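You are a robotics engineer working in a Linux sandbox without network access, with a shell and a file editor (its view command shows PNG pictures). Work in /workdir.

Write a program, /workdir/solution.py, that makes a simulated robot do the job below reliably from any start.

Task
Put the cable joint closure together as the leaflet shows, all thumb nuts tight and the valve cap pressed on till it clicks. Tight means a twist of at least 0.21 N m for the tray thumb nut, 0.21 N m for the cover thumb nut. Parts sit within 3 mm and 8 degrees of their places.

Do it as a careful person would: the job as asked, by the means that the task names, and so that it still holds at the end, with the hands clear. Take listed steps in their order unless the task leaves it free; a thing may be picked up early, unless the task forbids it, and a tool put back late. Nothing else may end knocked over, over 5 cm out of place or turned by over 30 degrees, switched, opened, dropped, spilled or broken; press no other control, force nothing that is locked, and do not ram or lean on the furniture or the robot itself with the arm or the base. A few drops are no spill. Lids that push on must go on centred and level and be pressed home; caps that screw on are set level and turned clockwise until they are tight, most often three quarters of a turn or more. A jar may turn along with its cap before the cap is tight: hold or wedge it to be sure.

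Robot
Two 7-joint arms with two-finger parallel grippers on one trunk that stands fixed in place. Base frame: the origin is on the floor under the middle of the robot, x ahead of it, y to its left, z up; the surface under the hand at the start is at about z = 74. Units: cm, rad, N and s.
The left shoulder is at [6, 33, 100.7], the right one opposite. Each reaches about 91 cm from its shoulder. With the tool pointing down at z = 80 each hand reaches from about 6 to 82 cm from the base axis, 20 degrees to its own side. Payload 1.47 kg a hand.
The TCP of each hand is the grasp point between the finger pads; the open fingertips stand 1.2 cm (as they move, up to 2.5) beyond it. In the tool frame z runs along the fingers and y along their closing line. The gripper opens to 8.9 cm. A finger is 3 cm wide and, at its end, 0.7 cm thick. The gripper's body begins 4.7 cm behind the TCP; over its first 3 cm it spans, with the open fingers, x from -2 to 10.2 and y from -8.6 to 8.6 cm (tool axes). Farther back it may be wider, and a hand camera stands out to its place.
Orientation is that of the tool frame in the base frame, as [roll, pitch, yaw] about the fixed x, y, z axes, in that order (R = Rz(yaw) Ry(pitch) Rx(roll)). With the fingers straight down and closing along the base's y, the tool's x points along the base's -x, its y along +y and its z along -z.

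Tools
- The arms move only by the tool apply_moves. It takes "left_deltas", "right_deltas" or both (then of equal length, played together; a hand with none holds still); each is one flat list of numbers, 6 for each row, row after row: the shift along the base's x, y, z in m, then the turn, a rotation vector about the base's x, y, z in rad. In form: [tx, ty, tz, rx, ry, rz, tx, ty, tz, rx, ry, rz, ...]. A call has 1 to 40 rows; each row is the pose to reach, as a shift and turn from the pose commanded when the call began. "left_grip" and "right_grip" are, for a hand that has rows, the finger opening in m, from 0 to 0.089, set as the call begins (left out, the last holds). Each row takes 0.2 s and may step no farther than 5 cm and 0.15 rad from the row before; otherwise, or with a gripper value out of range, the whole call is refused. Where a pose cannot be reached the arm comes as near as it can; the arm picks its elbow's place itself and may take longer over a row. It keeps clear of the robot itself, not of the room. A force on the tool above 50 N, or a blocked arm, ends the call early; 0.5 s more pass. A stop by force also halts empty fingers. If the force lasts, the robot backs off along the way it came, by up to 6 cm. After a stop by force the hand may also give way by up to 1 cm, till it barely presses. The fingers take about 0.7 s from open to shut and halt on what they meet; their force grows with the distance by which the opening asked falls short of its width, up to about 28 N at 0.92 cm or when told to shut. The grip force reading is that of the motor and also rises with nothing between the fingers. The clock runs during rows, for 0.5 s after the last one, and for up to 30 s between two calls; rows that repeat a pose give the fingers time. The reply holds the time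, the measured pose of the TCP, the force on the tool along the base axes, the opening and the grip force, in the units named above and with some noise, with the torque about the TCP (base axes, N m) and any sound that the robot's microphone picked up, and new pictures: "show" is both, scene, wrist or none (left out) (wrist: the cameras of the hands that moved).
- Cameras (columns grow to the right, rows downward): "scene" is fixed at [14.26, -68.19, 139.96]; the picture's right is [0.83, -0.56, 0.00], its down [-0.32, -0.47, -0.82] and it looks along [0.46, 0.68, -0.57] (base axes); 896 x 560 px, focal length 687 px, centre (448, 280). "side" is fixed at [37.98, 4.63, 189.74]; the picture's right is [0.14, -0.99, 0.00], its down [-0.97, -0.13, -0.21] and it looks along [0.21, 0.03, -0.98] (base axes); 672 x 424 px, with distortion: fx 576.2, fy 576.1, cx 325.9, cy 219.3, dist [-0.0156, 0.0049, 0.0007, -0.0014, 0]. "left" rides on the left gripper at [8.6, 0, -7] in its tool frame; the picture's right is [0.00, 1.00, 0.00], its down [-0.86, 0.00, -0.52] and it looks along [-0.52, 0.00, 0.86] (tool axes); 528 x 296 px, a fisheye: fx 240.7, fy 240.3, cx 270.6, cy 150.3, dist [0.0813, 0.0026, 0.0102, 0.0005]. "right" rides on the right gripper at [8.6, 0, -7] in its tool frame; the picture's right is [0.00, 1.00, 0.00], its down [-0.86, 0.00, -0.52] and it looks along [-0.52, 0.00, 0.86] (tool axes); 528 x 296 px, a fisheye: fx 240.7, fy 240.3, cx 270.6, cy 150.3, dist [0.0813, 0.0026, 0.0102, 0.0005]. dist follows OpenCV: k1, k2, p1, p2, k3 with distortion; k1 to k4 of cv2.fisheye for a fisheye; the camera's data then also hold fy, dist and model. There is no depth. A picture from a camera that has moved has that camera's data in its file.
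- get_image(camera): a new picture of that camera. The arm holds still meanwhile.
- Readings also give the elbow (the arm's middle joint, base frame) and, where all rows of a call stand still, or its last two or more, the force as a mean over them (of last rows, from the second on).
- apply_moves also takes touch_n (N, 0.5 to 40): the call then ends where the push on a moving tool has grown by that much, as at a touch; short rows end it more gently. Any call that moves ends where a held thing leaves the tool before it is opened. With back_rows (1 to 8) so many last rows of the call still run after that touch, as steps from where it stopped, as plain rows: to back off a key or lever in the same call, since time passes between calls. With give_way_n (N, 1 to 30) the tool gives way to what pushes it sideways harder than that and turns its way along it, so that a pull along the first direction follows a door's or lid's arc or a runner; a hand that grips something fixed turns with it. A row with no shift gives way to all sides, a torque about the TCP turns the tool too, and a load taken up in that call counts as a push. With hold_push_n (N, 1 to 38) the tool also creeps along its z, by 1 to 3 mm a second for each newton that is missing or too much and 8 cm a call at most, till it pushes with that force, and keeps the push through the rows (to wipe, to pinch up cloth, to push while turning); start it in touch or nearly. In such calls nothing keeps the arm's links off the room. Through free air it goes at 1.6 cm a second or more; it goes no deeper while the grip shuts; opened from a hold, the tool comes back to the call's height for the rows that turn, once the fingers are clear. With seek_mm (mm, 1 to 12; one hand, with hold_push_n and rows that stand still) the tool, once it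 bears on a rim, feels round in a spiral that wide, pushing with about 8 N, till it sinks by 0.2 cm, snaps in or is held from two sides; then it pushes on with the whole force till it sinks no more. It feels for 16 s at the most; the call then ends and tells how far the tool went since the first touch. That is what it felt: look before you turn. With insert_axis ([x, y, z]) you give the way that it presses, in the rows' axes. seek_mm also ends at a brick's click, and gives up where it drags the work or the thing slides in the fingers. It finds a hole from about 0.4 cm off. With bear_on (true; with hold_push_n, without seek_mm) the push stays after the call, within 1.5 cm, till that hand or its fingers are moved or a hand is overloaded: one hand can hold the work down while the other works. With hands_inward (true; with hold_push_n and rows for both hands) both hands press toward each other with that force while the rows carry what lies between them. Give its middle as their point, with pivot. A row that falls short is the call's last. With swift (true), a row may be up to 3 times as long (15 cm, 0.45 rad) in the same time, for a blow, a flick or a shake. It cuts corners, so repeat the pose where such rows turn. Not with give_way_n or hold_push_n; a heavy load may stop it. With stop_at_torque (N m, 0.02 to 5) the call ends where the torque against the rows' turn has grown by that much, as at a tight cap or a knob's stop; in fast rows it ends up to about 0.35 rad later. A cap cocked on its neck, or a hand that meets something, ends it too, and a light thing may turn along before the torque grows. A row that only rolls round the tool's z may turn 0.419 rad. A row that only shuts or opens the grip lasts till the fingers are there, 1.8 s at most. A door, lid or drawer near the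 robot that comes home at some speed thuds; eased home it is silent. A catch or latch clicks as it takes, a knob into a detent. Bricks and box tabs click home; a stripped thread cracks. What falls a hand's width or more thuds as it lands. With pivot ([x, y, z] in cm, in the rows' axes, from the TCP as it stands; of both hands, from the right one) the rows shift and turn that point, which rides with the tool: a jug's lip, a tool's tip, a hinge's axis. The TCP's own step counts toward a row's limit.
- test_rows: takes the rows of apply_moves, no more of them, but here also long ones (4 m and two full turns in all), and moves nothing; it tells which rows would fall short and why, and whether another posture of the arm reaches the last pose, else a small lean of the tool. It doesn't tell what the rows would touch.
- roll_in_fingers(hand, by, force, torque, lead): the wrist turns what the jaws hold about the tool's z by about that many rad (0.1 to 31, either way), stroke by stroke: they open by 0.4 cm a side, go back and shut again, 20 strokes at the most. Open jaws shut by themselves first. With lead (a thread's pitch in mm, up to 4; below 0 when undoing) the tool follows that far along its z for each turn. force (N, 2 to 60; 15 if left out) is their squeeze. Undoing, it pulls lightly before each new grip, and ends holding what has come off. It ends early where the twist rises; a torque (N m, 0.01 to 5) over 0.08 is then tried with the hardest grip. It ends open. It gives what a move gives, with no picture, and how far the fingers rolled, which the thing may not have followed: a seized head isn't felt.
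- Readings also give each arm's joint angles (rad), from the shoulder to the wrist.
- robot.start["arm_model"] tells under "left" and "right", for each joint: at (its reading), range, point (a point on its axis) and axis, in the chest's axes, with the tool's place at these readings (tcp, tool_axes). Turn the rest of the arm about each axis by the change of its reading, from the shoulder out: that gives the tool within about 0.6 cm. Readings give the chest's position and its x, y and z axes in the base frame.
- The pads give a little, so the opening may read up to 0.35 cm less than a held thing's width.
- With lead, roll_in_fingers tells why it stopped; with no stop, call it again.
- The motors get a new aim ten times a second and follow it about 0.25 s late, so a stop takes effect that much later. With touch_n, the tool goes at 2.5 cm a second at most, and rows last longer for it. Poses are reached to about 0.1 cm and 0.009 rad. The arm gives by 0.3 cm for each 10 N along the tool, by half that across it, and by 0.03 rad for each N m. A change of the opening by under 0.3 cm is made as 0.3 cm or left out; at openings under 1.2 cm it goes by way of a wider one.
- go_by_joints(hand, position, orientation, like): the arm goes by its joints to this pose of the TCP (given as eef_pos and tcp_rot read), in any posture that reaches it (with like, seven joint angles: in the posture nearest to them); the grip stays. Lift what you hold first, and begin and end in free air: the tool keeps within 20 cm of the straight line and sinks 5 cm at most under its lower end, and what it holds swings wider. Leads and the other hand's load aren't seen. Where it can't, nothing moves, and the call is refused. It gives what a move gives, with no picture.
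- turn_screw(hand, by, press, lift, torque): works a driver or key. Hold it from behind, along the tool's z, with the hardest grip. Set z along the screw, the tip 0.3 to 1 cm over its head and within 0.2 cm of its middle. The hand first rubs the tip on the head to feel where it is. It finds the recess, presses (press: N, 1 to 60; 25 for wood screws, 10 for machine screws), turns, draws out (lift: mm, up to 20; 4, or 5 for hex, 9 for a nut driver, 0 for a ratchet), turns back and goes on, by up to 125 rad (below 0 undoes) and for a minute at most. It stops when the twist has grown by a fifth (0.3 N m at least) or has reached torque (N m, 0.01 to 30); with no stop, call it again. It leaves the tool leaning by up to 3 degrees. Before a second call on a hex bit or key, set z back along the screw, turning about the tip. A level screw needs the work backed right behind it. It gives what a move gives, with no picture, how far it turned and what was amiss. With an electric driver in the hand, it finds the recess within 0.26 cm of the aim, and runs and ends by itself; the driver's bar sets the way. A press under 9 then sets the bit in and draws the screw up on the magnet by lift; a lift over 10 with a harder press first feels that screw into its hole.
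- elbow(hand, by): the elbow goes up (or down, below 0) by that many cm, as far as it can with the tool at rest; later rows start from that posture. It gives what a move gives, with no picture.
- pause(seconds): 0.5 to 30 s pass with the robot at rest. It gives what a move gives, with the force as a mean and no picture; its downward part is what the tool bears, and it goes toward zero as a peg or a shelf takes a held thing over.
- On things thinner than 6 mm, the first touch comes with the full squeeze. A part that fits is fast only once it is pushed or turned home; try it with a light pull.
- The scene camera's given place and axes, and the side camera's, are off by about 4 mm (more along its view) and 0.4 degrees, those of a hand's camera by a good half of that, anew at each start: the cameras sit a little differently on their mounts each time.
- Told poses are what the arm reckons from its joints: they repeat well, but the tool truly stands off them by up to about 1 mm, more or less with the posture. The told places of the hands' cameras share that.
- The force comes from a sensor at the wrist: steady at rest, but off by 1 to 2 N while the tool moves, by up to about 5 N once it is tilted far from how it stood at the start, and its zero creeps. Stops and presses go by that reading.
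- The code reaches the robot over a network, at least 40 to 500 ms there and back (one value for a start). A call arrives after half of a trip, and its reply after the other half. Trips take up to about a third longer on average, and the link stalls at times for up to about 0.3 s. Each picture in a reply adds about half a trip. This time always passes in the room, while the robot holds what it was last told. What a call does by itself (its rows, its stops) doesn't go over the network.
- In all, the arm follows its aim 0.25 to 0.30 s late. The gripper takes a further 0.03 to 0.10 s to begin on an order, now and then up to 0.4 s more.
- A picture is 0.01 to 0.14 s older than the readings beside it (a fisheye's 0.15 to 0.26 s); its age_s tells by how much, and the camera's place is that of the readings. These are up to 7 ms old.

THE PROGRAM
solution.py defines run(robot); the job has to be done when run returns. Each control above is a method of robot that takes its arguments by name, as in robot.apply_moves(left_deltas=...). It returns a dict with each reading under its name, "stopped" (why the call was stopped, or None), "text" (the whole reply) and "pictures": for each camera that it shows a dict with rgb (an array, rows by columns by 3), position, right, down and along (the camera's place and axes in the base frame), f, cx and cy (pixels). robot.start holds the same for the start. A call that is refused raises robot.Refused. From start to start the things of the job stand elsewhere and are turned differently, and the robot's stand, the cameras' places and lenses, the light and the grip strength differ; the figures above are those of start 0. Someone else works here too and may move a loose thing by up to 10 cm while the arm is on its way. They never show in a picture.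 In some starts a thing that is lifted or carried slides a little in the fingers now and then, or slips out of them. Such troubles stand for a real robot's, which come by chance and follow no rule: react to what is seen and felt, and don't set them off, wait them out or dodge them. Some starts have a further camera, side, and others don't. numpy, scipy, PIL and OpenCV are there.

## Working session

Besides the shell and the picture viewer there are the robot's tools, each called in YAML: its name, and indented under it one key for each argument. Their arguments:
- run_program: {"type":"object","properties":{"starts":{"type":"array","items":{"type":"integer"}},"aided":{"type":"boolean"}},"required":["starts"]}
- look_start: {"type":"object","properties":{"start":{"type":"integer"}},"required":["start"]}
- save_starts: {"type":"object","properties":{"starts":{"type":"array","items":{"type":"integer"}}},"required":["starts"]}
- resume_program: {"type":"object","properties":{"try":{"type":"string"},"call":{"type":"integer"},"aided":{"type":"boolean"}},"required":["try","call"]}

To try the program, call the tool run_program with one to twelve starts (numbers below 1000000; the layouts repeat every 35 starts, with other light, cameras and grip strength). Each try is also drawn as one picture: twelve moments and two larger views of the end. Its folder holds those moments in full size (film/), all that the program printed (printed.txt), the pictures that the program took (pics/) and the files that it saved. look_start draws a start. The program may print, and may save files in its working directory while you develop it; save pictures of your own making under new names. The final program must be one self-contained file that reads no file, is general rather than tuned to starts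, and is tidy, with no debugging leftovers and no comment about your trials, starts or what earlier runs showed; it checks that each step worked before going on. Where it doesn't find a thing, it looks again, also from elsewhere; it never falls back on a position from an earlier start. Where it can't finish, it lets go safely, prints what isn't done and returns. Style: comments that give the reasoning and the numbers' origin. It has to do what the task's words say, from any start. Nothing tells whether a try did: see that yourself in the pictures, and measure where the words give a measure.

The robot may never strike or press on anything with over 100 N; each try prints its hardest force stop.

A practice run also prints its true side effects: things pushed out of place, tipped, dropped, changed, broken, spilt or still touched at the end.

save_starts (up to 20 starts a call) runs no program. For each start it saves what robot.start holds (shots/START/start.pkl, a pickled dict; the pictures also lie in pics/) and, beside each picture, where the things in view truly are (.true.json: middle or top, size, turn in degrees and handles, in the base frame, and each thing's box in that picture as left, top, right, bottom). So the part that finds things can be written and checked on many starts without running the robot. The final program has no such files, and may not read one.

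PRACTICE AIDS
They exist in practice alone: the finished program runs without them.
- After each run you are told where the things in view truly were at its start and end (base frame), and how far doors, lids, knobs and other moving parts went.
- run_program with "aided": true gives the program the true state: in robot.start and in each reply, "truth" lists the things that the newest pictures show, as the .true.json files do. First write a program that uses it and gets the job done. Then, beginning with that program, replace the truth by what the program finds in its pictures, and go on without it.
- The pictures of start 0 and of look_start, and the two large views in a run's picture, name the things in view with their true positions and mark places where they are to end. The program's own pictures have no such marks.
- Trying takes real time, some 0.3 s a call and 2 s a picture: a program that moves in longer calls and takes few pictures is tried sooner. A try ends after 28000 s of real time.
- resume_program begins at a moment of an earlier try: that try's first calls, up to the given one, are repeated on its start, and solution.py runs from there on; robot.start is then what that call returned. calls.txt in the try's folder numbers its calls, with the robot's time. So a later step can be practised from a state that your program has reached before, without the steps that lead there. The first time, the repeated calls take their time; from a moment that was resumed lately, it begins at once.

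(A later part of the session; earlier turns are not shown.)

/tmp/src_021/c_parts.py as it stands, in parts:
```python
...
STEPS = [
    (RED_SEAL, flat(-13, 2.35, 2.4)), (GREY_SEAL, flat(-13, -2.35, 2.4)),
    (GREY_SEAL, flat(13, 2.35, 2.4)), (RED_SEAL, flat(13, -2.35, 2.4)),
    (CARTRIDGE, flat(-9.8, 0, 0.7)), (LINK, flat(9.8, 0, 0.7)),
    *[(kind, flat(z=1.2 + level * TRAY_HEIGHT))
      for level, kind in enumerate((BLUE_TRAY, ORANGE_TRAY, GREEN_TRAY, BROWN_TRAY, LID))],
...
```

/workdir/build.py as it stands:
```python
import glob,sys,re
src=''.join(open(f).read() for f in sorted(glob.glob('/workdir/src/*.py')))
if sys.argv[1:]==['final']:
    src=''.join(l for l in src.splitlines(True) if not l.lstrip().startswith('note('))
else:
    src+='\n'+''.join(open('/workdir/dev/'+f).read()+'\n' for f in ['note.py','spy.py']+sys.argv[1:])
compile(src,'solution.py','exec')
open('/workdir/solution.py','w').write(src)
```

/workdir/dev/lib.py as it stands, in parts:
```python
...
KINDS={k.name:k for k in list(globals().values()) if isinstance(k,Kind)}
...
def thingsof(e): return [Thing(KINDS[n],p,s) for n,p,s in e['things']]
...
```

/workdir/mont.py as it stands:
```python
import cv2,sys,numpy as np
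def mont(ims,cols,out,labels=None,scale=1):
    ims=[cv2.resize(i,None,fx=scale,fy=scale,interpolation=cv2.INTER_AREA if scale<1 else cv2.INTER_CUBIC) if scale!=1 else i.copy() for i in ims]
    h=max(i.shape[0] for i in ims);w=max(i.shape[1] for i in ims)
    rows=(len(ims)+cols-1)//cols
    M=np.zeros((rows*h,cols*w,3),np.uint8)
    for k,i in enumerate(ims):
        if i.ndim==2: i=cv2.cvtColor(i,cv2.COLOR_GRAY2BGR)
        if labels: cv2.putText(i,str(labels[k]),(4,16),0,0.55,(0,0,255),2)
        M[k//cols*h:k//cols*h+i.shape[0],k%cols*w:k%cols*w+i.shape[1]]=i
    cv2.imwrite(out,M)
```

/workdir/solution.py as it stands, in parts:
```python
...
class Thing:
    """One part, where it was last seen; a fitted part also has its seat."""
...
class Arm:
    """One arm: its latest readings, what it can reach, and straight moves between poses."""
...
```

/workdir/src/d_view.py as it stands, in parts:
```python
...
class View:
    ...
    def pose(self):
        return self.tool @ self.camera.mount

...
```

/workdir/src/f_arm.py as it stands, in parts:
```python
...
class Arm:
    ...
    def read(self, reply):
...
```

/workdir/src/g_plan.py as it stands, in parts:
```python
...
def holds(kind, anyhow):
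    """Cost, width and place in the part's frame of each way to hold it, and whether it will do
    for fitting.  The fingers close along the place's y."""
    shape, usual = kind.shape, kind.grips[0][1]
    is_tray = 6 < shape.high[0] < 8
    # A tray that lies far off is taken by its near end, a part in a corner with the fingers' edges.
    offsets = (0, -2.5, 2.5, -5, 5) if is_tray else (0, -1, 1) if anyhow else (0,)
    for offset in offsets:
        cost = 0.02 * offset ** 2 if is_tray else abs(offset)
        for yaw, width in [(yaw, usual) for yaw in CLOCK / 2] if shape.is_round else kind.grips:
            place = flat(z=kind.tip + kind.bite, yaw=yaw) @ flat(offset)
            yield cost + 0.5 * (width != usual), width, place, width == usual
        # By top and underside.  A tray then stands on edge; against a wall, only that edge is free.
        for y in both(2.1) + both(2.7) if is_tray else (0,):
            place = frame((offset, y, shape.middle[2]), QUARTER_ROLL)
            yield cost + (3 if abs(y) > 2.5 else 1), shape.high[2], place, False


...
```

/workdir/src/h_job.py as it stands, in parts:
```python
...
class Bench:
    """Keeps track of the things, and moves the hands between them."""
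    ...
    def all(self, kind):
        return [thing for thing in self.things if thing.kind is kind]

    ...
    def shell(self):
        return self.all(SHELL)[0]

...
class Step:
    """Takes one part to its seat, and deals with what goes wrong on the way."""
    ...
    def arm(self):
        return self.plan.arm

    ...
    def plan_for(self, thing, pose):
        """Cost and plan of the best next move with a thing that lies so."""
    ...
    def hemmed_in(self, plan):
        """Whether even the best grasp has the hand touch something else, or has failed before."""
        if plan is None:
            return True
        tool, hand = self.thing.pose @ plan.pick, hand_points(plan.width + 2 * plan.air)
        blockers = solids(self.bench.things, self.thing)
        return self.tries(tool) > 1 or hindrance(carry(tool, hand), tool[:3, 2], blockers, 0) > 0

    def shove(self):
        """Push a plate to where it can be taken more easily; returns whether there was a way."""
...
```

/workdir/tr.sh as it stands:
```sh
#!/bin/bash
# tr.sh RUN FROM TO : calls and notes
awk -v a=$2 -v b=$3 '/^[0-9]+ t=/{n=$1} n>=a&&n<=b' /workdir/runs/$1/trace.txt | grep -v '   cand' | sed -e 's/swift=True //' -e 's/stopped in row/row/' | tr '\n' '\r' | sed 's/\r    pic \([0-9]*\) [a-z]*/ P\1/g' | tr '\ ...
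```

```bash
cd /workdir && cat dev/spy.py dev/note.py dev/surv.py dev/drop.py plan.py show.py; cat src/a_geo.py src/d_view.py
```

```text
import pickle as _pk, os as _os, time as _tm, re as _re
class Spy:
    def __init__(s,r):
        s._r=r; s.start=r.start; s.Refused=r.Refused; s.npic=0; s.state={}; s.n=0; s.f=open('trace.txt','w'); s.t0=_tm.time(); _NOTE[0]=s.f
        s._keep(r.start)
    def _keep(s,o):
        s.state={**s.state,**{k:v for k,v in o.items() if k!='pictures'}}
        for c,p in o.get('pictures',{}).items():
            b=_BENCH[0]; extra={}
            if b: extra=dict(cams={a.hand:dict(vars(a.camera)) for a in b.arms},things=[(t.kind.name,t.pose,t.seat) for t in b.things],clutter=b.clutter.astype('f2'))
            st=_STEP[0]
            if st and st.plan: extra.update(kind=st.kind.name,grasp=st.plan.grasp,goal=st.plan.goal,holding=st.arm.holding)
            e=dict(cam=c,pic=p,state=s.state,call=s.n,**extra); print('    pic',s.npic,c,file=s.f); s.npic+=1
            with open('log.pks','ab') as f: _pk.dump(e,f)
    def __getattr__(s,name):
        def call(**k):
            hs=[h for h in('left','right') if h+'_deltas' in k or k.get('hand')==h]
            kk={a:(f'{len(b)//6}x'+str([round(v*m,2) for v,m in zip(b[-6:],(100,100,100,1,1,1))]).replace(' ','') if a.endswith('deltas') else (round(b,4) if isinstance(b,float) else np.round(b,2).tolist() if isinstance(b,list) else b)) for a,b in k.items() if a not in('show','insert_axis')}
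            try: o=getattr(s._r,name)(**k)
            except s.Refused as e:
                print('REFUSED',name,kk,e,file=s.f,flush=True); raise
            s.n+=1
            line=f'{s.n} t={o.get("time_s")} '+(name+' ' if name!='apply_moves' else '')+' '.join(f'{a}={b}' for a,b in kk.items()).replace('_deltas','')
            for h in hs:
                if h+'_eef_pos' in o: line+=f" -> p={o[h+'_eef_pos']} F={o[h+'_contact_force']} Tz={o[h+'_wrist_torque'][2]} w={o[h+'_width']} g={o[h+'_finger_force']} q={[round(v,1) for v in o[h+'_joint angles']]}".replace(', ',',')
            ex=[l for l in o['text'].split('\n') if not l.startswith(('left_','right_','chest','time_s','taken')) and 'joints allow' not in l]
            print(line,*(['!!',_re.sub('; the commanded pose.*?(got|one)','',' / '.join(ex)).replace('the force on the tool changed by as much as was asked','touch')] if ex else []),file=s.f)
            s._keep(o); s.f.flush(); return o
        return call
_BENCH=[None]
_binit=Bench.__init__
def _bi(self,robot): _binit(self,robot); _BENCH[0]=self
Bench.__init__=_bi
_STEP=[None]
_sinit=Step.__init__
def _si(self,*a): _sinit(self,*a); _STEP[0]=self
Step.__init__=_si
_run=run
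START=int(_re.findall(r'start(\d+)',_os.getcwd()+' start0')[0])
def run(robot):
    import sys; sys.tracebacklimit=0
    robot=Spy(robot)
    try: _run(robot)
    except Exception:
        import traceback; sys.tracebacklimit=50; traceback.print_exc(file=robot.f); robot.f.flush(); sys.tracebacklimit=0; raise
    note('END',robot.state['time_s'],_tm.time()-robot.t0)
def _fmt(a):
    import numpy as np
    if isinstance(a,np.ndarray) and a.shape==(4,4):
        t=np.degrees(np.arccos(np.clip(abs(a[2,2]) if False else a[2,2],-1,1)))
        return '<%.2f,%.2f,%.2f y%.1f t%.1f>'%(*a[:3,3],np.degrees(np.arctan2(a[1,0],a[0,0])),t)
    if isinstance(a,np.ndarray): return str(a.round(3).tolist()).replace(' ','')
    if isinstance(a,(float,np.floating)): return '%.3f'%a
    return str(a)
_NOTE=[None]
def note(*a):
    if _NOTE[0] is not False: print('#',*map(_fmt,a),file=_NOTE[0],flush=True)
# cached calibrated cameras for the survey runs
import lay
class R:
    start=lay.start(0)
    class Refused(Exception): pass
SURV={int(d[-3:])%35:d for d in sorted(glob.glob('/workdir/runs/01[234]_start*'))}
def surveyed(n):
    d=SURV[n]; cams={}; V=mkviews(loadlog(os.path.basename(d)),cams)[:16]; S=thingsof(pickle.load(open(d+'/survey.pkl','rb')))
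    if not os.path.exists(d+'/cams.pkl'):
        P=S[0].pose
        for h,c in cams.items():
            for _ in range(2): calibrate(c,SHELL.shape,P,best_views([v for v in V if v.camera is c],SHELL.shape,P,6))
        pickle.dump({h:{k:vars(c)[k] for k in('mount','focal','centre')} for h,c in cams.items()},open(d+'/cams.pkl','wb'))
    for h,c in pickle.load(open(d+'/cams.pkl','rb')).items(): vars(cams[h]).update(c)
    return V,S
# practice only: let every part fall once somewhere on its way, to exercise the recovery
_rng=np.random.default_rng(START)
STEPS[:]=[STEPS[:6],STEPS[6:12],STEPS[12:]][START%3]
_play=Arm.play
def _pl(self,rows,opening=None,anchored=False,**o):
    st=_STEP[0]
    if self.holding and o.get('swift') and st is not None and st.plan.fits and not getattr(st,'dropped',0):
        st.dropped=1
        rows=rows[:int(_rng.integers(1,len(rows)))]
        lean=_rng.uniform(0,0.2 if st.kind.shape.radius>5 else 0.6); a=_rng.uniform(0,6.28)
        _play(self,rows,swift=True)
        self.move(self.within_reach(nudged(self.aim,turn=(lean*np.cos(a),lean*np.sin(a),0))))
        note('SETBACK DROP',st.held)
        self.grip(st.plan.width+1.2); self.grip(0)
        raise Slipped
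    return _play(self,rows,opening,anchored,**o)
Arm.play=_pl
def _tight(self):
    self.arm.screw(self.arm.wound+WRIST_RANGE,step=0.3,hold_push_n=4); return True
Step.tighten=_tight
_seated=Step.looks_seated
Step.looks_seated=lambda self,view: _seated(self,view) or bool(self.kind.twist and not self.lost and np.linalg.norm((self.thing.pose-self.target)[:3,3])<0.8)
_again=Bench.find_again
class _GiveUp(Exception): pass
def _fa(self,thing):
    try: _again(self,thing)
    except Setback as s:
        if 'nowhere' in str(s): raise _GiveUp(str(s))
        raise
Bench.find_again=_fa
_steprun=Step.run
_att=Step.attempt
def _at(self):
    self.n=getattr(self,'n',0)+1
    if self.n>9 and not self.holding: raise _GiveUp('too many')
    return _att(self)
Step.attempt=_at
def _sr(self):
    try: _steprun(self); note('SETBACK RESULT ok',self.kind.name)
    except (_GiveUp,Setback) as s:
        note('SETBACK RESULT FAILED',self.kind.name,s)
        if self.kind.shape.radius>5: raise Setback('test over')
Step.run=_sr
_print=print
def print(*a,**k):
    if 'file' in k: _print(*a,**k)
# planner dry run on the surveyed layouts
exec(open('/workdir/dev/lib.py').read())
import lay
class R:
    start=lay.start(0)
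    class Refused(Exception): pass
def bench_of(d):
    S=pickle.load(open(d+'/survey.pkl','rb')); b=Bench(R); b.things=thingsof(S); b.clutter=S['clutter']
    b.all(LEAFLET)[0].pose=pickle.load(open(d+'/leaf.pkl','rb'))
    if not b.all(TRAY_NUT): b.all(COVER_NUT)[0].kind=TRAY_NUT
    E=[-41.5,-56.5,-56.5,-46,-46,-41.5,-46,-61,-41.5,-46,-61,-61,-56.5,-52,-52,-41.5,-56.5,-41.5,-56.5,-46,-52,-61,-61,-52,-56.5,-52,-56.5,-61,-56.5,-61,-52,-46,-50.5,-46,-61]
    b.things.append(Thing(LEAFLET,flat(66,E[int(d[-3:])%35]-32.15,TABLE)))
    return b
DIRS=sorted(glob.glob('/workdir/runs/01[234]_start*'))
if __name__=='__main__':
  for d in DIRS[int(sys.argv[1])::2]:
    b=bench_of(d); t0=time.time(); out=[]
    for k,seat in STEPS:
        st=Step(b,k,seat); loose=[t for t in b.all(k) if t.seat is None]
        (c,p),t=min(((st.plan_for(t,t.pose),t) for t in loose),key=lambda x:x[0][0])
        if p is None: out.append(k.name+':NONE')
        elif not p.fits or c>3.6:
            room=clearance(carry(t.pose@p.pick,hand_points(p.width+2*p.air)),solids(b.things,t))
            out.append('%s:%.1f%s%d%s(r%.1f)'%(k.name[:7],c,'F' if p.fits else 'S',round(180-np.degrees(tilt(t.pose@p.pick))),'' if np.allclose(p.pick,p.grasp) else 'skew',room))
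            if not p.fits:
                t.pose=raised(p.goal,TABLE-underside(k.shape,p.goal)); c,p=st.plan_for(t,t.pose)
                if p is None or not p.fits: out.append('**AGAIN**')
        t.pose=st.target
        if k.shape.radius>5 and k is not COVER:
            c,p=st.plan_for(t,t.pose)
            if p is None or not p.fits or (p.air!=SNUG and k is not LID): out.append('regrip %s %.1f %s'%(k.name,c,p and (p.fits,p.air)))
        t.seat=seat
    print('%02d'%(int(d[-3:])%35),'%.0fs'%(time.time()-t0),*out,flush=True)
# show.py RUN:CALL ... : the first picture at or after that call, with the step's part drawn in
exec(open('/workdir/dev/lib.py').read())
ims=[]
for a in sys.argv[1:]:
    r,c=a.split(':')
    with open(glob.glob(f'/workdir/runs/{r}')[0]+'/log.pks','rb') as f:
        while (e:=pickle.load(f))['call']<int(c): pass
    v=viewof(e); S=thingsof(e); k=KINDS[e['kind']]; t=min([t for t in S if t.kind is k and t.seat is None],key=lambda t:gap(t.pose,v.tool))
    P=v.tool@inverse(e['grasp']) if e['holding'] else t.pose
    im=overlay(v,[(k.shape,P)],1,solids(S,t)); cv2.putText(im,a[-8:],(4,14),0,.5,(0,0,255)); ims.append(im)
ims+=[ims[0]*0]*(len(ims)%2)
cv2.imwrite('/tmp/o.png',np.vstack([np.hstack(ims[i:i+2]) for i in range(0,len(ims),2)]))
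"""Assemble the cable joint closure as its leaflet shows.

Order (leaflet panels 2 to 7): four seals, desiccant cartridge and earth link, the splice trays
(blue, orange, green, brown from the bottom up), tray lid and its brass nut, the cover, its four
yellow nuts and the valve cap.

Everything is found by fitting small CAD-like models to the edges in the hand cameras' pictures.
Lengths are in cm, angles in rad, forces in N.  A pose is a 4 x 4 matrix.
"""
import itertools
from contextlib import suppress
from dataclasses import dataclass, replace

import cv2
import numpy as np
from scipy.spatial import cKDTree
from scipy.spatial.transform import Rotation

TABLE = 74.0    # height of the bench top, from the task


# ------------------------------------------------------------------------------------------------
# Poses
# ------------------------------------------------------------------------------------------------

def frame(shift=(0, 0, 0), turn=(0, 0, 0)):
    """The pose with this origin and this rotation vector."""
    pose = np.eye(4)
    pose[:3, :3] = cv2.Rodrigues(np.array(turn, float))[0]
    pose[:3, 3] = shift
    return pose


def flat(x=0.0, y=0.0, z=0.0, yaw=0.0):
    return frame((x, y, z), (0, 0, yaw))


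def inverse(pose):
    back = np.eye(4)
    back[:3, :3] = pose[:3, :3].T
    back[:3, 3] = -pose[:3, 3] @ pose[:3, :3]
    return back


def carry(pose, points):
    """Points given in a frame, expressed in that frame's parent."""
    return np.asarray(points, float) @ pose[:3, :3].T + pose[:3, 3]


def nudged(pose, shift=(0, 0, 0), turn=(0, 0, 0)):
    """The pose shifted along, and turned in place about, its parent's axes."""
    moved = frame(turn=turn) @ pose
    moved[:3, 3] = pose[:3, 3] + shift
    return moved


def raised(pose, by):
    return nudged(pose, (0, 0, by))


def turn_between(a, b):
    """The rotation vector, in the parent's axes, that takes pose a to pose b."""
    return Rotation.from_matrix(b[:3, :3] @ a[:3, :3].T).as_rotvec()


def angle_between(a, b):
    return float(np.linalg.norm(turn_between(a, b)))


def tilt(pose):
    """The angle between a pose's z and straight up."""
    return float(np.arccos(np.clip(pose[2, 2], -1, 1)))


def gap(a, b):
    """Horizontal distance between two poses."""
    return float(np.hypot(*(a[:2, 3] - b[:2, 3])))


def wrap(angle):
    return (angle + np.pi) % (2 * np.pi) - np.pi


def unit(vectors):
    return vectors / (np.linalg.norm(vectors, axis=-1, keepdims=True) + 1e-12)


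def first(pair):
    return pair[0]


def grid(*axes):
    return np.stack(np.meshgrid(*axes, indexing="ij"), -1).reshape(-1, len(axes))


# ------------------------------------------------------------------------------------------------
# Pictures
# ------------------------------------------------------------------------------------------------

class Camera:
    """A hand's fisheye camera: its mount on the tool, its lens and its colour balance."""

    def __init__(self, picture, tool):
        axes = np.array([picture["right"], picture["down"], picture["along"]], float).T
        self.mount = inverse(tool) @ frame(picture["position"],
                                           Rotation.from_matrix(axes).as_rotvec())
        self.focal = np.array([picture["f"], picture["fy"]], float)
        self.centre = np.array([picture["cx"], picture["cy"]], float)
        self.stretch = [*picture["dist"][::-1], 1]
        self.mat = np.array([140.0, 172.0, 195.0])  # a usual mat, until a picture shows it

    def pixels(self, points):
        """Where points, given in the camera's frame, lie in the picture."""
        off_axis = np.hypot(points[..., 0], points[..., 1]) + 1e-9
        angle = np.arctan2(off_axis, points[..., 2])
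        scale = angle * np.polyval(self.stretch, np.minimum(angle, 1.4) ** 2) / off_axis
        return points[..., :2] * scale[..., None] * self.focal + self.centre

    def balanced(self, rgb):
        """Hue, saturation and value, scaled so that the mat always comes out the same blue."""
        hue, saturation, value = cv2.split(cv2.cvtColor(rgb / 255, cv2.COLOR_RGB2HSV))
        mat = (abs(hue - 207) < 28) & (abs(saturation - 0.31) < 0.19) & (value > 0.42)
        if mat.mean() > 0.1:
            self.mat = np.median(rgb[mat], axis=0)
        hsv = cv2.cvtColor(np.float32(rgb / self.mat * (0.72, 0.88, 1.0)), cv2.COLOR_RGB2HSV)
        hsv[..., 0] = (hsv[..., 0] + 30) % 360 - 30
        return hsv


class View:
    """One picture, with the tool's pose and opening when it was taken."""

    def __init__(self, rgb, camera, tool, opening):
        self.rgb = np.asarray(rgb, np.float32)
        self.camera, self.tool = camera, tool
        self.foreground = [(gripper_shape(opening), tool)]
        self.hsv = camera.balanced(cv2.GaussianBlur(self.rgb, (0, 0), 0.6))
        self.masks = np.array([
            np.any([cv2.inRange(self.hsv, *np.array(ranges, float).T) for ranges in shades], axis=0)
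            for shades in COLOURS.values()])

    @property
    def pose(self):
        return self.tool @ self.camera.mount

    def eye(self, pose):
        """The camera's place in a thing's frame."""
        return carry(inverse(pose), self.pose[:3, 3])

    def pixels(self, points):
        return self.camera.pixels(carry(inverse(self.pose), points))

    def shows(self, pixels, margin=3):
        size = np.array(self.rgb.shape[1::-1])
        return np.all((pixels >= margin) & (pixels <= size - 1 - margin), axis=-1)

    def unhidden(self, points, blockers):
        """Which points lie behind neither the hand nor any of the (shape, pose) pairs."""
        grown = 0.12    # the models' own uncertainty
        rays = points - self.pose[:3, 3]
        lengths = np.linalg.norm(rays, axis=1)
        free = np.ones(len(points), bool)
        for shape, pose in [*self.foreground, *blockers]:
            middle = carry(pose, shape.middle) - self.pose[:3, 3]
            misses = np.linalg.norm(np.cross(rays, middle), axis=1) / lengths
            near = free & (misses < shape.radius + 0.3)
            if near.any():
                entry = shape.entry(self.eye(pose), carry(inverse(pose), points[near]), grown)
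                # What a thing merely rests on or against does not hide it.
                free[near] = (1 - entry) * lengths[near] < 3 * grown
        return free

    def coloured(self, points, colours):
        """Which points are in the picture, and which of those have their colour (an index)."""
        pixels = np.rint(self.pixels(points)).astype(int)
        shown = self.shows(pixels)
        return shown, shown & self.masks[colours, pixels[..., 1] * shown, pixels[..., 0] * shown]


def sample(image, pixels):
    """Interpolated values of an image at a two-dimensional array of pixels."""
    return cv2.remap(image, pixels.astype(np.float32), None, cv2.INTER_CUBIC,
                     borderMode=cv2.BORDER_REPLICATE)


def visible_edges(view, shape, pose, blockers):
    """Model points and picture normals of the edges that stand free in a view."""
    eye = view.eye(pose)
    points, tangents = shape.edges(eye)
    pixels = view.pixels(carry(pose, points))
    # An edge that points at the camera has no direction in the picture.
    keep = view.shows(pixels) & (np.abs((unit(points - eye) * tangents).sum(1)) < 0.96)
    keep[keep] = shape.entry(eye, points[keep], -0.004) > 1
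    keep[keep] = view.unhidden(carry(pose, points[keep]), blockers)
    points, tangents, pixels = points[keep], tangents[keep], pixels[keep]
    # An inner edge within 3 pixels of the outline would be taken for the (stronger) outline.
    pixel = np.linalg.norm(points - eye, axis=1, keepdims=True) / view.camera.focal[0]
    across = unit(np.cross(points - eye, tangents)) * pixel
    beside = np.vstack([points + k * across for k in (-3, -0.1, 0.1, 3)])
    solid = np.isfinite(shape.entry(eye, beside)).reshape(4, -1)
    keep = ~(solid[1] & solid[2]) | (solid[0] & solid[3])
    along = unit(view.pixels(carry(pose, points + 0.01 * tangents)) - pixels)
    return points[keep], np.c_[-along[:, 1], along[:, 0]][keep]


def nearest_edges(view, pixels, normals, reach):
    """How far along each normal the picture's best edge lies (pixels), and how clear it is."""
    steps = np.arange(-reach - 1, reach + 1.01, 0.5)
    across = pixels[:, None] + steps[:, None] * normals[:, None]
    along = normals[:, None, ::-1] * (0.6, -0.6)
    colours = (sample(view.rgb, across + along) + sample(view.rgb, across - along)) / 2
    slope = np.linalg.norm(colours[:, 2:] - colours[:, :-2], axis=2)
    before, here, after = slope[:, :-2], slope[:, 1:-1], slope[:, 2:]
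    steps = steps[2:-2]
    is_peak = here >= np.maximum(before, after)
    merit = np.sqrt(here) * np.exp(-0.5 * (steps / reach) ** 2) * is_peak
    best = np.arange(len(pixels)), merit.argmax(1)
    bend = np.minimum(before[best] - 2 * here[best] + after[best], -1e-6)
    offsets = steps[best[1]] + np.clip(0.25 * (before[best] - after[best]) / bend, -0.5, 0.5)
    # Grain makes slopes of up to about 6 grey levels a pixel; from 26 on an edge is plain.
    return offsets, np.clip((here[best] - 6) / 20, 0, 1) * (merit[best] > 0)
```

```bash
cd /workdir && cat dev/ed.py && cat > /tmp/ed6.py <<'EOF'
exec(open('/workdir/dev/ed.py').read())
import re
p='/workdir/src/b_shape.py'; s=open(p).read()
s=s.replace('''    @property
    def colours(self):''','''    @property
    def is_plate(self):
        """Whether it is a tray or the lid, which are 14 cm long."""
        return 6 < self.high[0] < 8

    @property
    def colours(self):''')
open(p,'w').write(s)
p='/workdir/src/g_plan.py'; s=open(p).read()
s=s.replace('''    is_tray = 6 < shape.high[0] < 8
''','').replace('if is_tray else','if shape.is_plate else')
open(p,'w').write(s)
EOF
python3 /tmp/ed6.py; grep -n "radius > 5\|is_plate\|is_tray" src/*.py; cat src/e_find.py | sed -n 150,316p
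```

```text
import glob
def sub(a,b,n=1):
    hits=[f for f in glob.glob('/workdir/src/*.py') if a in open(f).read()]
    c=sum(open(f).read().count(a) for f in hits)
    if c==0 or (n and c!=n): print('!! EDIT FAILED',c,a[:70].replace('\n','|')); return
    for f in hits:
        s=open(f).read().replace(a,b); open(f,'w').write(s)
def between(a,z,b):
    """replace from a up to (not including) z"""
    hits=[f for f in glob.glob('/workdir/src/*.py') if a in open(f).read()]
    if len(hits)!=1: print('!! EDIT FAILED',len(hits),a[:70]); return
    s=open(hits[0]).read(); i=s.index(a); j=s.index(z,i+len(a)) if z else len(s); open(hits[0],'w').write(s[:i]+b+s[j:])
src/b_shape.py:54:    def is_plate(self):
src/e_find.py:269:        if shape.radius > 5:    # a few degrees move its ends by many pixels
src/g_plan.py:58:    offsets = (0, -2.5, 2.5, -5, 5) if shape.is_plate else (0, -1, 1) if anyhow else (0,)
src/g_plan.py:60:        cost = 0.02 * offset ** 2 if shape.is_plate else abs(offset)
src/g_plan.py:65:        for y in both(2.1) + both(2.7) if shape.is_plate else (0,):
src/g_plan.py:157:        ways += [frame(turn=(roll, 0, 0)) for roll in both(np.pi / 6) if kind.shape.radius > 5]
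src/h_job.py:378:        if self.kind.shape.is_plate and self.hemmed_in(plan) and self.shove():
src/h_job.py:526:        if self.plan.fits and self.kind.shape.radius > 5:


def likely_spots(shape, views, blockers, area, heights):
    """Points in an area (two corners) where the views agree on the shape's colour, best first."""
    size = np.sqrt(np.prod((shape.high - shape.low)[:2]))
    xs, ys = (np.arange(low, high, max(0.5, size / 8)) for low, high in zip(*area))
    peaks = []
    for z in heights:
        share = colour_share(grid(xs, ys, [z]), shape.colour, views, blockers).reshape(len(xs), -1)
        width = 0.3 * size / (xs[1] - xs[0])
        peaks.append(cv2.GaussianBlur(share, (0, 0), width)
                     - cv2.GaussianBlur(share, (0, 0), 2.5 * width))
    points, peaks = grid(xs, ys, heights), np.stack(peaks, -1).ravel()
    while peaks.max() > 0.05:
        spot = points[peaks.argmax()]
        peaks[np.linalg.norm(points - spot, axis=1) < 0.7 * size] = 0
        # It is not within another thing, and it rests on the bench or near another thing.
        room = clearance(spot[None], blockers)
        if room > 0.15 and (room < 2.5 or spot[2] < TABLE + 1.8 * shape.radius):
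            yield spot


def clearance(points, blockers):
    """The least distance between the points and the (shape, pose) pairs, up to 3 cm."""
    least = 3.0
    for shape, pose in blockers:
        local = carry(inverse(pose), points)
        local = local[shape.box_distance(local) < least]
        if len(local):
            least = min(least, shape.distance(local).min())
    return least


def hindrance(points, way, blockers, grown):
    """How far points that come along this direction have gone past the first thing in their way."""
    depth, eye = 0.0, points.mean(0) - 1000 * np.array(way)     # from 10 m the rays are parallel
    for shape, pose in blockers:
        local = carry(inverse(pose), points)
        local = local[shape.box_distance(local) < 3]
        if len(local):
            entry = shape.entry(carry(inverse(pose), eye), local, grown).min()
            depth = max(depth, 1000 * (1 - entry))
    return depth


def level_shifts(half, steps=5):
    return grid(*[np.linspace(-half, half, 2 * steps + 1)] * 2, [0.0])


def best_fit(shape, guesses, views, blockers, freedom):
    """Quality and pose of the best of the guesses, once each is fitted to the edges."""
    poses = [refine(shape, guess, views, blockers, freedom) for guess in guesses]
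    scores = [quality(shape, pose, views, blockers) for pose in poses]
    return max(scores), poses[np.argmax(scores)]


def by_colour(shape, guesses, shifts, views, blockers, count):
    """The count guesses whose colours match best, each moved by the shift that suits it."""
    scores = np.array([colour_match(shape, guess, views, blockers, shifts) for guess in guesses])
    # The mean of the shifts that are about as good as the best is finer than their grid.
    return [nudged(guesses[index], shifts[scores[index] >= scores[index].max() - 0.02].mean(0))
            for index in np.argsort(-scores.max(1))[:count]]


def follow(shape, pose, views, blockers, freedom=ON_BENCH):
    """Quality and pose of a thing that should be within about a centimetre of this pose."""
    views = best_views(views, shape, pose)
    arcs = (0,) if shape.is_round else (0, -0.6, 0.6)
    turned = [nudged(pose, turn=(0, 0, arc / shape.radius)) for arc in arcs]
    shifted = by_colour(shape, turned, level_shifts(0.8 + 0.05 * shape.radius), views, blockers, 1)
    stayed, moved = (best_fit(shape, guesses, views, blockers, freedom)
                     for guesses in ([pose], shifted))
    # A long thing whose ends do not show fits about as well anywhere along its length.
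    return moved if moved[0] > stayed[0] + 0.003 * shape.radius else stayed


def distinct(shape, found, blockers, least):
    """The poses among (quality, pose) pairs that are good enough and in nothing else's place."""
    poses = []
    for score, pose in sorted(found, key=first, reverse=True):
        core = carry(pose, shape.middle + (shape.points - shape.middle) * 0.6)
        note("   cand", shape.colour, score, pose, clearance(core, blockers))
        if score > least and clearance(core, blockers + [(shape, other) for other in poses]) > 0:
            poses.append(pose)
    return poses


def search_bench(shape, base, views, blockers, area, count=1):
    """Qualities and poses of what may be count things that stand upright at this height."""
    yaws = [0.0] if shape.is_round else np.arange(-8, 8) / 8 * shape.swing
    # From above, a thing's colour is that of its top; the large ones are judged by their middle.
    mark = shape.middle if shape.radius > 10 else np.array([0, 0, shape.high[2] - 0.2])
    spots = likely_spots(shape, views, blockers, area, [base + mark[2]])
    for spot in itertools.islice(spots, 2 * count + 3):
        guesses = [flat(*spot[:2], base, yaw) @ flat(*-mark[:2]) for yaw in yaws]
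        near = best_views(views, shape, flat(*spot[:2], base))
        # A small thing's edges tell its yaw better than its colour does.
        fits = [best_fit(shape, guesses[::2], near, blockers, ON_BENCH)] if shape.radius < 5 else []
        # Colours place a large thing only roughly, so more of its guesses go on to the edges.
        for half, keep in ((0.6, 6), (0.1, 1 + int(shape.radius / 6))):
            shifts = level_shifts(half * shape.radius, 7)
            guesses = by_colour(shape, guesses, shifts, near, blockers, keep)
        yield max(fits + [follow(shape, guess, views, blockers) for guess in guesses], key=first)


def fit_fallen(shape, spot, views, blockers, hints=()):
    """Credibility and pose of a thing that lies any way up, with its colour at this spot."""
    can_tumble = shape.radius < 10      # the cover is wider than it is ever carried high
    # Every way up in steps of 30 degrees.  Spinning a round part about its axis changes nothing.
    ways = [flat(yaw=yaw) @ frame(turn=(0, lean * np.pi / 6, 0)) @ flat(yaw=spin)
            for lean in range(7 if can_tumble else 2)
            for yaw in np.arange(12) * np.pi / (6 if lean % 6 else 12)
            for spin in ([0] if shape.is_round or lean % 6 == 0 else [0, np.pi / 2])
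            if not (shape.is_round and lean % 6 == 0 and yaw)]
    guesses = [frame(spot) @ way @ frame(-shape.heart) for way in ways]
    views, reach = best_views(views, shape, guesses[0]), 0.4 + 0.3 * shape.radius
    shifts = grid(*[np.linspace(-reach, reach, 7)] * 3)

    def fitted(guess):
        if shape.radius > 5:    # a few degrees move its ends by many pixels
            guess = refine(shape, guess, views, blockers, ANYHOW, (16, 12, 8))
        pose = settled(shape, refine(shape, guess, views, blockers, ANYHOW))
        return credibility(shape, pose, views, blockers), pose

    def with_marks(fit):
        marks = edge_match(shape.marks, fit[1], views, blockers, par=0.25) if shape.marks else 0
        return fit[0] + 0.25 * marks + 0.02 * (fit[1][2, 2] > 0.9)     # upright is the likeliest

    # The best few ways are varied in steps of 12 degrees, and the best of those fitted to edges.
    finer = [guess @ frame(shape.middle, turn) @ frame(-shape.middle)
             for guess in by_colour(shape, guesses, shifts, views, blockers, 10)
             for turn in 0.2 * np.r_[np.zeros((1, 3)), np.eye(3), -np.eye(3)]]
    guesses = [by_colour(shape, finer[start:start + 7], shifts / 2.5, views, blockers, 1)[0]
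               for start in range(0, len(finer), 7)]
    _, pose = max(map(fitted, [*hints, *guesses]), key=first)
    # Most parts look much alike from either end, so the best fit is tried turned over as well.
    ways = [rolled(shape, pose, quarters) for quarters in range(4 if can_tumble else 1)]
    return max(map(fitted, ways), key=with_marks)


def rolled(shape, pose, quarters):
    """The pose after so many quarter turns about the thing's own x."""
    return pose @ frame(shape.middle, (quarters * np.pi / 2, 0, 0)) @ frame(-shape.middle)


def underside(shape, pose):
    return carry(pose, shape.points)[:, 2].min()


def landed(shape, pose, blockers):
    """Where a thing first meets something if it falls straight down from this pose."""
    while min(footing(shape, pose, blockers)) > 0.2:
        pose = raised(pose, -0.2)
    return pose


def settled(shape, pose):
    """A pose that nearly lies flat on the bench is made to do so exactly."""
    if shape.is_round:
        pose = pose @ flat(yaw=np.arctan2(pose[2, 1], pose[2, 0]))     # so that its y is level
    middle, up = frame(shape.middle), pose[:3, :3] @ np.round(pose[2, :3])
    level = nudged(pose @ middle, turn=np.cross(up, (0, 0, 1))) @ inverse(middle)
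    above = underside(shape, level) - TABLE
    lies_flat = np.arccos(min(1, abs(pose[2, :3]).max())) < min(0.25, 0.4 / shape.radius)
    return raised(level, -above) if lies_flat and abs(above) < 0.2 else pose
```

```bash
cd /workdir && cat ev.sh; ./ev.sh 022_start384 105 135 | cut -c1-260 | head -90
```

```text
#!/bin/sh
# compact event view: ev.sh RUN FROM TO
./tr.sh $1 $2 $3 400 | grep -v 'cand\|pic \|^# track\|^# close\|^# load 0' | grep -E '^#|!!|push|grip=0.0 ' | sed 's/ q=\[[^]]*\]//; s/ Tz=[-0-9.]*//; s/ t=[0-9.]*//; s/[a-z]*=[0-9]*x\[[^]]*\] -> //; s/ hand out of reach, approached as far as the arm can//; s/ 0.000//; s/(left hand)//; s/(right hand)//; s/cover thumb //' | cut -c1-${4:-170}
105 right_grip=0.0 p=[44.94,-40.04,76.38] F=[0.1,0.2,0.4] w=5.41 g=27.8
# gripped 0.010 [-0.014,0.039,0.007]
# inhand blue tray 0.052 [0.081,-0.114,0.173] 0.036 0.179 0.280 0.561
# SETBACK blue tray it has slid in the fingers
# inhand blue tray -0.033 [-0.143,0.122,0.355] -0.044 0.435 0.466 0.884
109 touch_n=4.0 p=[40.48,-50.04,86.39] F=[0.4,-0.2,0.3] w=0.0 g=3.5 !! heard: thud / row 6 : the held thing left the tool
# SETBACK blue tray it slipped out of the fingers
# found again blue tray <40.48,-50.23,74.00 y-29.8 t0.0>
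# PLAN blue tray right True 0.700 <40.48,-50.23,74.00 y-29.8 t0.0> <40.48,-50.23,76.38 y-29.8 t180.0> <55.94,-9.03,77.54 y90.1 t179.7> 5.400 <55.95,-9.03,75.16 y90.1 t0.3
113 elbow hand=right by=30 -> p=[40.35,-49.94,85.83] F=[0.3,0.3,0.1] w=8.88 g=0.0 !! right: row 1
117 right_grip=0.0 p=[40.44,-50.25,76.36] F=[0.5,0.0,0.6] w=5.41 g=27.9
# gripped 0.010 [0.006,-0.043,-0.005]
119 p=[55.94,-6.86,89.0] F=[0.2,0.0,-0.1] w=0.0 g=3.4 !! row 12 : the held thing left the tool P55
# SETBACK blue tray it slipped out of the fingers
# found again blue tray <58.22,-9.41,77.86 y90.1 t133.3>
# SETBACK blue tray no hand can get at it
# found again blue tray <58.23,-9.42,77.89 y-89.9 t133.3>
# SETBACK blue tray no hand can get at it
# found again blue tray <58.21,-9.42,77.89 y-89.8 t133.3>
# SETBACK blue tray no hand can get at it
# found again blue tray <58.36,-9.32,77.67 y90.1 t137.8>
# SETBACK blue tray no hand can get at it
# found again blue tray <58.57,-9.32,77.52 y90.2 t144.0>
# SETBACK blue tray no hand can get at it
```

```bash
cd /workdir && cat > dev/shv.py <<'EOF'
# shv.py RUN:CALL ... : what would be done with the lost plate in that state
exec(open('/workdir/dev/lib.py').read())
exec(open('/workdir/dev/surv.py').read())
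def state(a):
    r,c=a.split(':')
    with open(glob.glob(f'/workdir/runs/{r}')[0]+'/log.pks','rb') as f:
        while (e:=pickle.load(f))['call']<int(c): pass
    b=Bench(R); b.things=thingsof(e); b.clutter=e['clutter'].astype(float); k=KINDS[e['kind']]
    st=Step(b,k,[s for kk,s in STEPS if kk is k][0]); st.thing=[t for t in b.all(k) if t.seat is None][0]
    return b,st,e
class Stop(Exception): pass
if __name__=='__main__':
  for a in sys.argv[1:]:
    b,st,e=state(a); note(a,st.kind.name,st.thing.pose,'shell',b.shell.pose)
    for rnd in range(3):
        t0=time.time(); c,p=st.plan_for(st.thing,st.thing.pose); h=st.hemmed_in(p)
        note(' plan',c,p and (p.fits,p.air,p.arm.hand),p and st.thing.pose@p.pick,'hemmed',h,time.time()-t0)
        if not h: break
        def lf(arm,tool,**k): raise Stop
        b.look_from=lf; got=[]; _n=note
        def note(*a): got.append(a); _n(*a)
        try: note(' shove ->',st.shove()); note=_n; break
        except Stop: st.thing.pose=got[-1][-1]
        note=_n; note(' time',time.time()-t0)
EOF
OMP_NUM_THREADS=1 timeout 500 python3 dev/shv.py '022*384:126' '022*357:136' | cut -c1-220 | head -40; ./ev.sh 022_start357 120 150 200 | head -30
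```

```text
# 022*384:126 blue tray <58.23,-9.42,77.89 y-89.9 t133.3> shell <55.96,-9.04,73.96 y-89.9 t0.3>
#  plan inf None None hemmed True 4.112
# SHOVE 11.267 right <54.17,-12.14,78.20 y90.2 t180.0> [3.252,0.012,0.0] <59.72,-9.42,77.93 y-89.9 t90.0>
#  time 11.055
#  plan 9.873 (False, 0.7, 'right') <60.22,-9.42,82.71 y90.1 t180.0> hemmed False 6.083
# 022*357:136 orange tray <52.52,-9.09,86.77 y95.3 t0.1> shell <54.74,-11.91,73.98 y-84.8 t0.2>
#  plan 0.870 (True, 0.7, 'right') <52.52,-9.09,89.15 y95.3 t179.9> hemmed False 0.378
123 right_grip=0.0 p=[31.54,-1.98,76.27] F=[-0.2,-0.2,0.2] w=5.4 g=27.7
# gripped [-0.01,0.009,-0.042]
124 p=[31.52,-1.99,80.3] F=[-0.3,-0.1,-0.3] w=2.08 g=3.2 !! row 3 : the held thing left the tool
# SETBACK orange tray it slipped out of the fingers
# found again orange tray <31.58,-1.99,74.00 y95.2 t0.0>
# PLAN orange tray right True 0.700 <31.58,-1.99,74.00 y95.2 t0.0> <31.58,-1.99,76.38 y95.2 t180.0> <54.72,-11.92,78.56 y95.2 t179.8> 5.400 <54.73,-11.91,76.18 y95.2 t0.2>
131 right_grip=0.0 p=[31.55,-2.05,76.28] F=[-0.2,-0.2,-0.2] w=5.4 g=27.9
# gripped [-0.009,-0.007,-0.03]
133 p=[52.52,-9.1,89.12] F=[-0.4,0.1,0.4] w=0.0 g=21.4 !! heard: thud / row 7 : the held thing left the tool P70
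# SETBACK orange tray it slipped out of the fingers
# found again orange tray <43.62,-5.78,74.00 y95.3 t0.0>
# PLAN orange tray right False 0.300 <43.62,-5.78,74.00 y95.3 t0.0> <43.08,-0.03,76.73 y-84.7 t135.0> <34.39,-7.00,76.73 y120.0 t135.0> 5.400 <31.50,-2.00,74.00 y-60.0 t0.0>
145 touch_n=6 p=[42.84,3.09,79.66] F=[0.3,-0.5,0.8] w=6.0 g=0.1 !! row 4 : touch P82
# SETBACK orange tray the right hand met something
# found again orange tray <43.65,-5.83,74.00 y95.3 t0.0>
# PLAN orange tray right False 0.300 <43.65,-5.83,74.00 y95.3 t0.0> <43.11,-0.08,76.73 y-84.7 t135.0> <34.39,-7.00,76.73 y120.0 t135.0> 5.400 <31.50,-2.00,74.00 y-60.0 t0.0>
150 touch_n=6 p=[42.83,3.05,79.71] F=[0.0,-0.6,0.2] w=6.0 g=0.0 !! row 3 : touch P87
# SETBACK orange tray the right hand met something
```

```bash
cd /workdir && ./ev.sh 017_start220 1 900 160 | grep "found again" | head -8; ./ev.sh 020_start299 1 900 160 | grep -B3 "found again brown" | head -12;  OMP_NUM_THREADS=1 timeout 500 python3 dev/shv.py '022*357:144' | cut -c1-220 | head -40; python3 show.py '022*384:126' '022*384:127' '022*357:143' '022*357:144'
```

```text
# found again blue tray <57.82,-7.18,76.85 y89.0 t47.9>
210 p=[43.83,-10.16,89.08] F=[-0.2,0.2,0.5] w=0.0 g=16.3 !! row 6 : the held thing left the tool P91
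# SETBACK brown tray it slipped out of the fingers
215 elbow hand=right by=30 -> p=[28.38,-10.17,92.88] F=[-0.2,0.2,0.4] w=8.88 g=0.0 !! right: row 1
# found again brown tray <45.78,-1.31,74.00 y92.2 t0.0>
# 022*357:144 orange tray <43.62,-5.78,74.00 y95.3 t0.0> shell <54.74,-11.91,73.98 y-84.8 t0.2>
#  plan 8.909 (False, 0.3, 'right') <43.08,-0.03,76.73 y-84.7 t135.0> hemmed True 5.134
# SHOVE 2.182 right <44.48,-14.94,76.55 y5.3 t180.0> [-0.559,5.974,0.0] <43.06,0.20,74.00 y95.3 t0.0>
#  time 39.628
#  plan 1.544 (True, 0.7, 'right') <42.60,5.17,76.38 y95.3 t180.0> hemmed False 0.348
```

View /tmp/o.png

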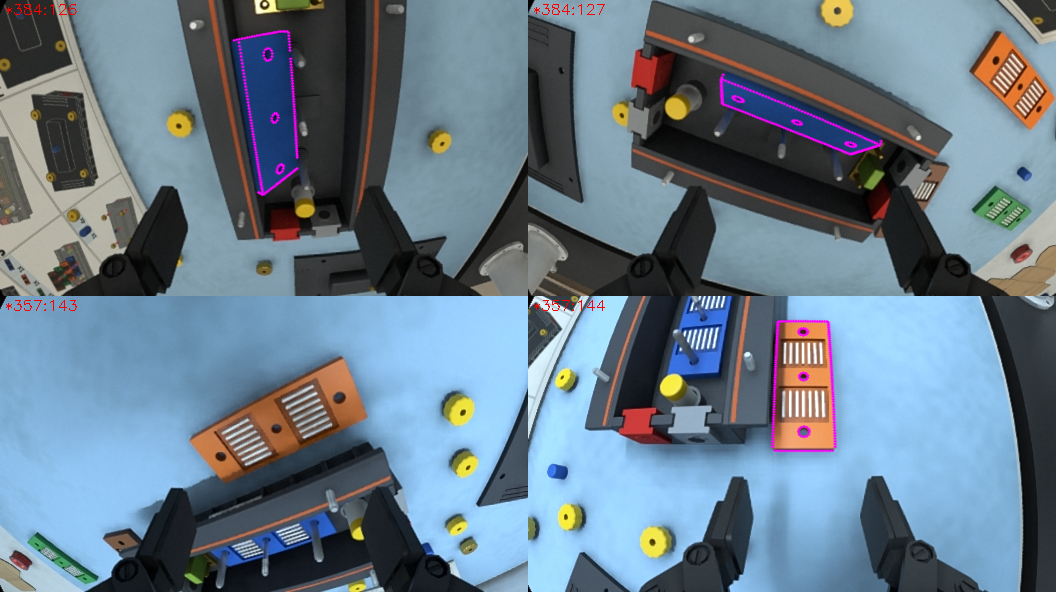

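```bash
cd /workdir && cat > dev/mkresume.py <<'EOF'
# mkresume.py RUN CALL [NSTEPS]: writes dev/resume.py, which carries on from that call with the part lost
exec(open('/workdir/dev/lib.py').read())
import base64,zlib
r,c=sys.argv[1],int(sys.argv[2]); n=int(sys.argv[3]) if sys.argv[3:] else 1
with open(glob.glob(f'/workdir/runs/{r}')[0]+'/log.pks','rb') as f:
    pics={}; s0=None
    while (e:=pickle.load(f))['call']<=c:
        if e['call']==0:
            s0=e['state']; pics[e['cam']]={k:v for k,v in e['pic'].items() if k!='rgb'}
J=lambda x: x.tolist() if isinstance(x,np.ndarray) else float(x)
blob=json.dumps(dict(s0=s0,pics=pics,cams=e['cams'],things=e['things'],clutter=e['clutter'].astype(float),kind=e['kind']),default=J)
open('/workdir/dev/resume.py','w').write('''
import base64 as _b,zlib as _z,json as _j
_S=_j.loads(_z.decompress(_b.b64decode(%r)))
_ai=Arm.__init__
def _a2(self,robot,hand):
    class R0: start={**_S['s0'],'pictures':_S['pics']}
    _ai(self,R0,hand); self.robot=robot
    self.read({**_S['s0'],**robot.start}); self.aim=self.pose
    vars(self.camera).update({k:np.array(v) for k,v in _S['cams'][hand].items()})
Arm.__init__=_a2
_K={k.name:k for k in list(globals().values()) if isinstance(k,Kind)}
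def _sv(self):
    self.things=[Thing(_K[n],np.array(p),None if s is None else np.array(s)) for n,p,s in _S['things']]
    self.clutter=np.array(_S['clutter'])
Bench.survey=_sv
_done=sum(s is not None for n,p,s in _S['things'])-1
STEPS[:]=STEPS[_done:_done+%d]
_s2=Step.__init__
_firststep=[1]
def _s3(self,*a):
    _s2(self,*a); self.lost=bool(_firststep and _firststep.pop())
Step.__init__=_s3
_cs=colour_share
def colour_share(points,colour,views,blockers): return _cs(points,colour,views,blockers) if views else np.zeros(len(points))
'''%(base64.b64encode(zlib.compress(blob.encode())).decode(),n))
EOF
python3 dev/mkresume.py 022_start384 119 && python3 build.py resume.py && ls -la solution.py && sed -n '117,121p' runs/022_start384/calls.txt | cut -c1-200
```

```text
-rw-r--r-- 1 agent agent 114916 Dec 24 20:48 solution.py
117 336.1 s apply_moves
118 337.5 s apply_moves
119 340.3 s apply_moves
120 344.7 s apply_moves
121 347.8 s apply_moves
```

resume_program:
  try: "022_start384"
  call: 119

```text
start 384: the program crashed; ended at 380 s after 8 calls; force stops 0; side effects: none; picture: runs/023_start384/film.png
truly, at the start (base frame, cm): closure shell middle [56.0, -9.0, 77.7], turned -90.0 degrees; cable seal middle [73.4, 1.6, 75.7], turned 8.0 degrees; blanking seal middle [42.0, -17.1, 75.7], turned -66.0 degrees; blanking seal middle [83.0, -37.5, 75.7], turned -138.0 degrees; cable seal middle [42.1, -10.1, 75.7], turned -149.0 degrees; desiccant cartridge middle [33.4, -25.4, 76.3], turned -9.0 degrees; earth link middle [71.5, -19.4, 76.0], turned -57.0 degrees; splice tray middle [45.0, -40.1, 74.5], turned -171.0 degrees; splice tray middle [72.5, -31.5, 74.5], turned 87.0 degrees; splice tray middle [57.1, -48.5, 74.5], turned -92.0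 degrees; splice tray middle [52.2, -29.0, 74.5], turned -166.0 degrees; tray lid middle [78.3, -48.2, 75.2], turned -34.0 degrees; closure cover middle [43.8, 25.2, 76.1], turned -1.0 degrees; tray thumb nut middle [62.7, 18.9, 74.8], turned 16.0 degrees; cover thumb nut middle [68.2, -8.7, 74.8], turned -126.0 degrees; cover thumb nut middle [38.9, -3.6, 74.8], turned 73.0 degrees
truly, at the end (base frame, cm): closure shell middle [56.0, -9.0, 77.7], turned -90.0 degrees; cable seal middle [58.4, -22.1, 78.1], turned 90.0 degrees; blanking seal middle [58.3, 4.0, 78.1], turned -90.0 degrees; blanking seal middle [53.8, -22.1, 78.1], turned 90.0 degrees; cable seal middle [53.7, 4.0, 78.1], turned -90.0 degrees; desiccant cartridge middle [56.0, 0.8, 77.1], turned 21.0 degrees; earth link middle [56.1, -18.8, 76.8], turned -90.0 degrees; splice tray middle [59.6, -9.5, 77.5], turned -90.0 degrees; splice tray middle [72.5, -31.5, 74.5], turned 87.0 degrees; splice tray middle [57.1, -48.5, 74.5], turned -92.0 degrees; splice tray middle [52.2, -29.0, 74.5], turned -166.0 degrees; tray lid middle [78.3, -48.2, 75.2], turned -34.0 degrees; closure cover middle [43.8, 25.2, 76.1], turned -1.0 degrees; tray thumb nut middle [62.7, 18.9, 74.8], turned 16.0 degrees; cover thumb nut middle [68.2, -8.7, 74.8], turned -126.0 degrees; cover thumb nut middle [38.9, -3.6, 74.8], turned 73.0 degrees
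AttributeError: 'NoneType' object has no attribute 'goal'
```

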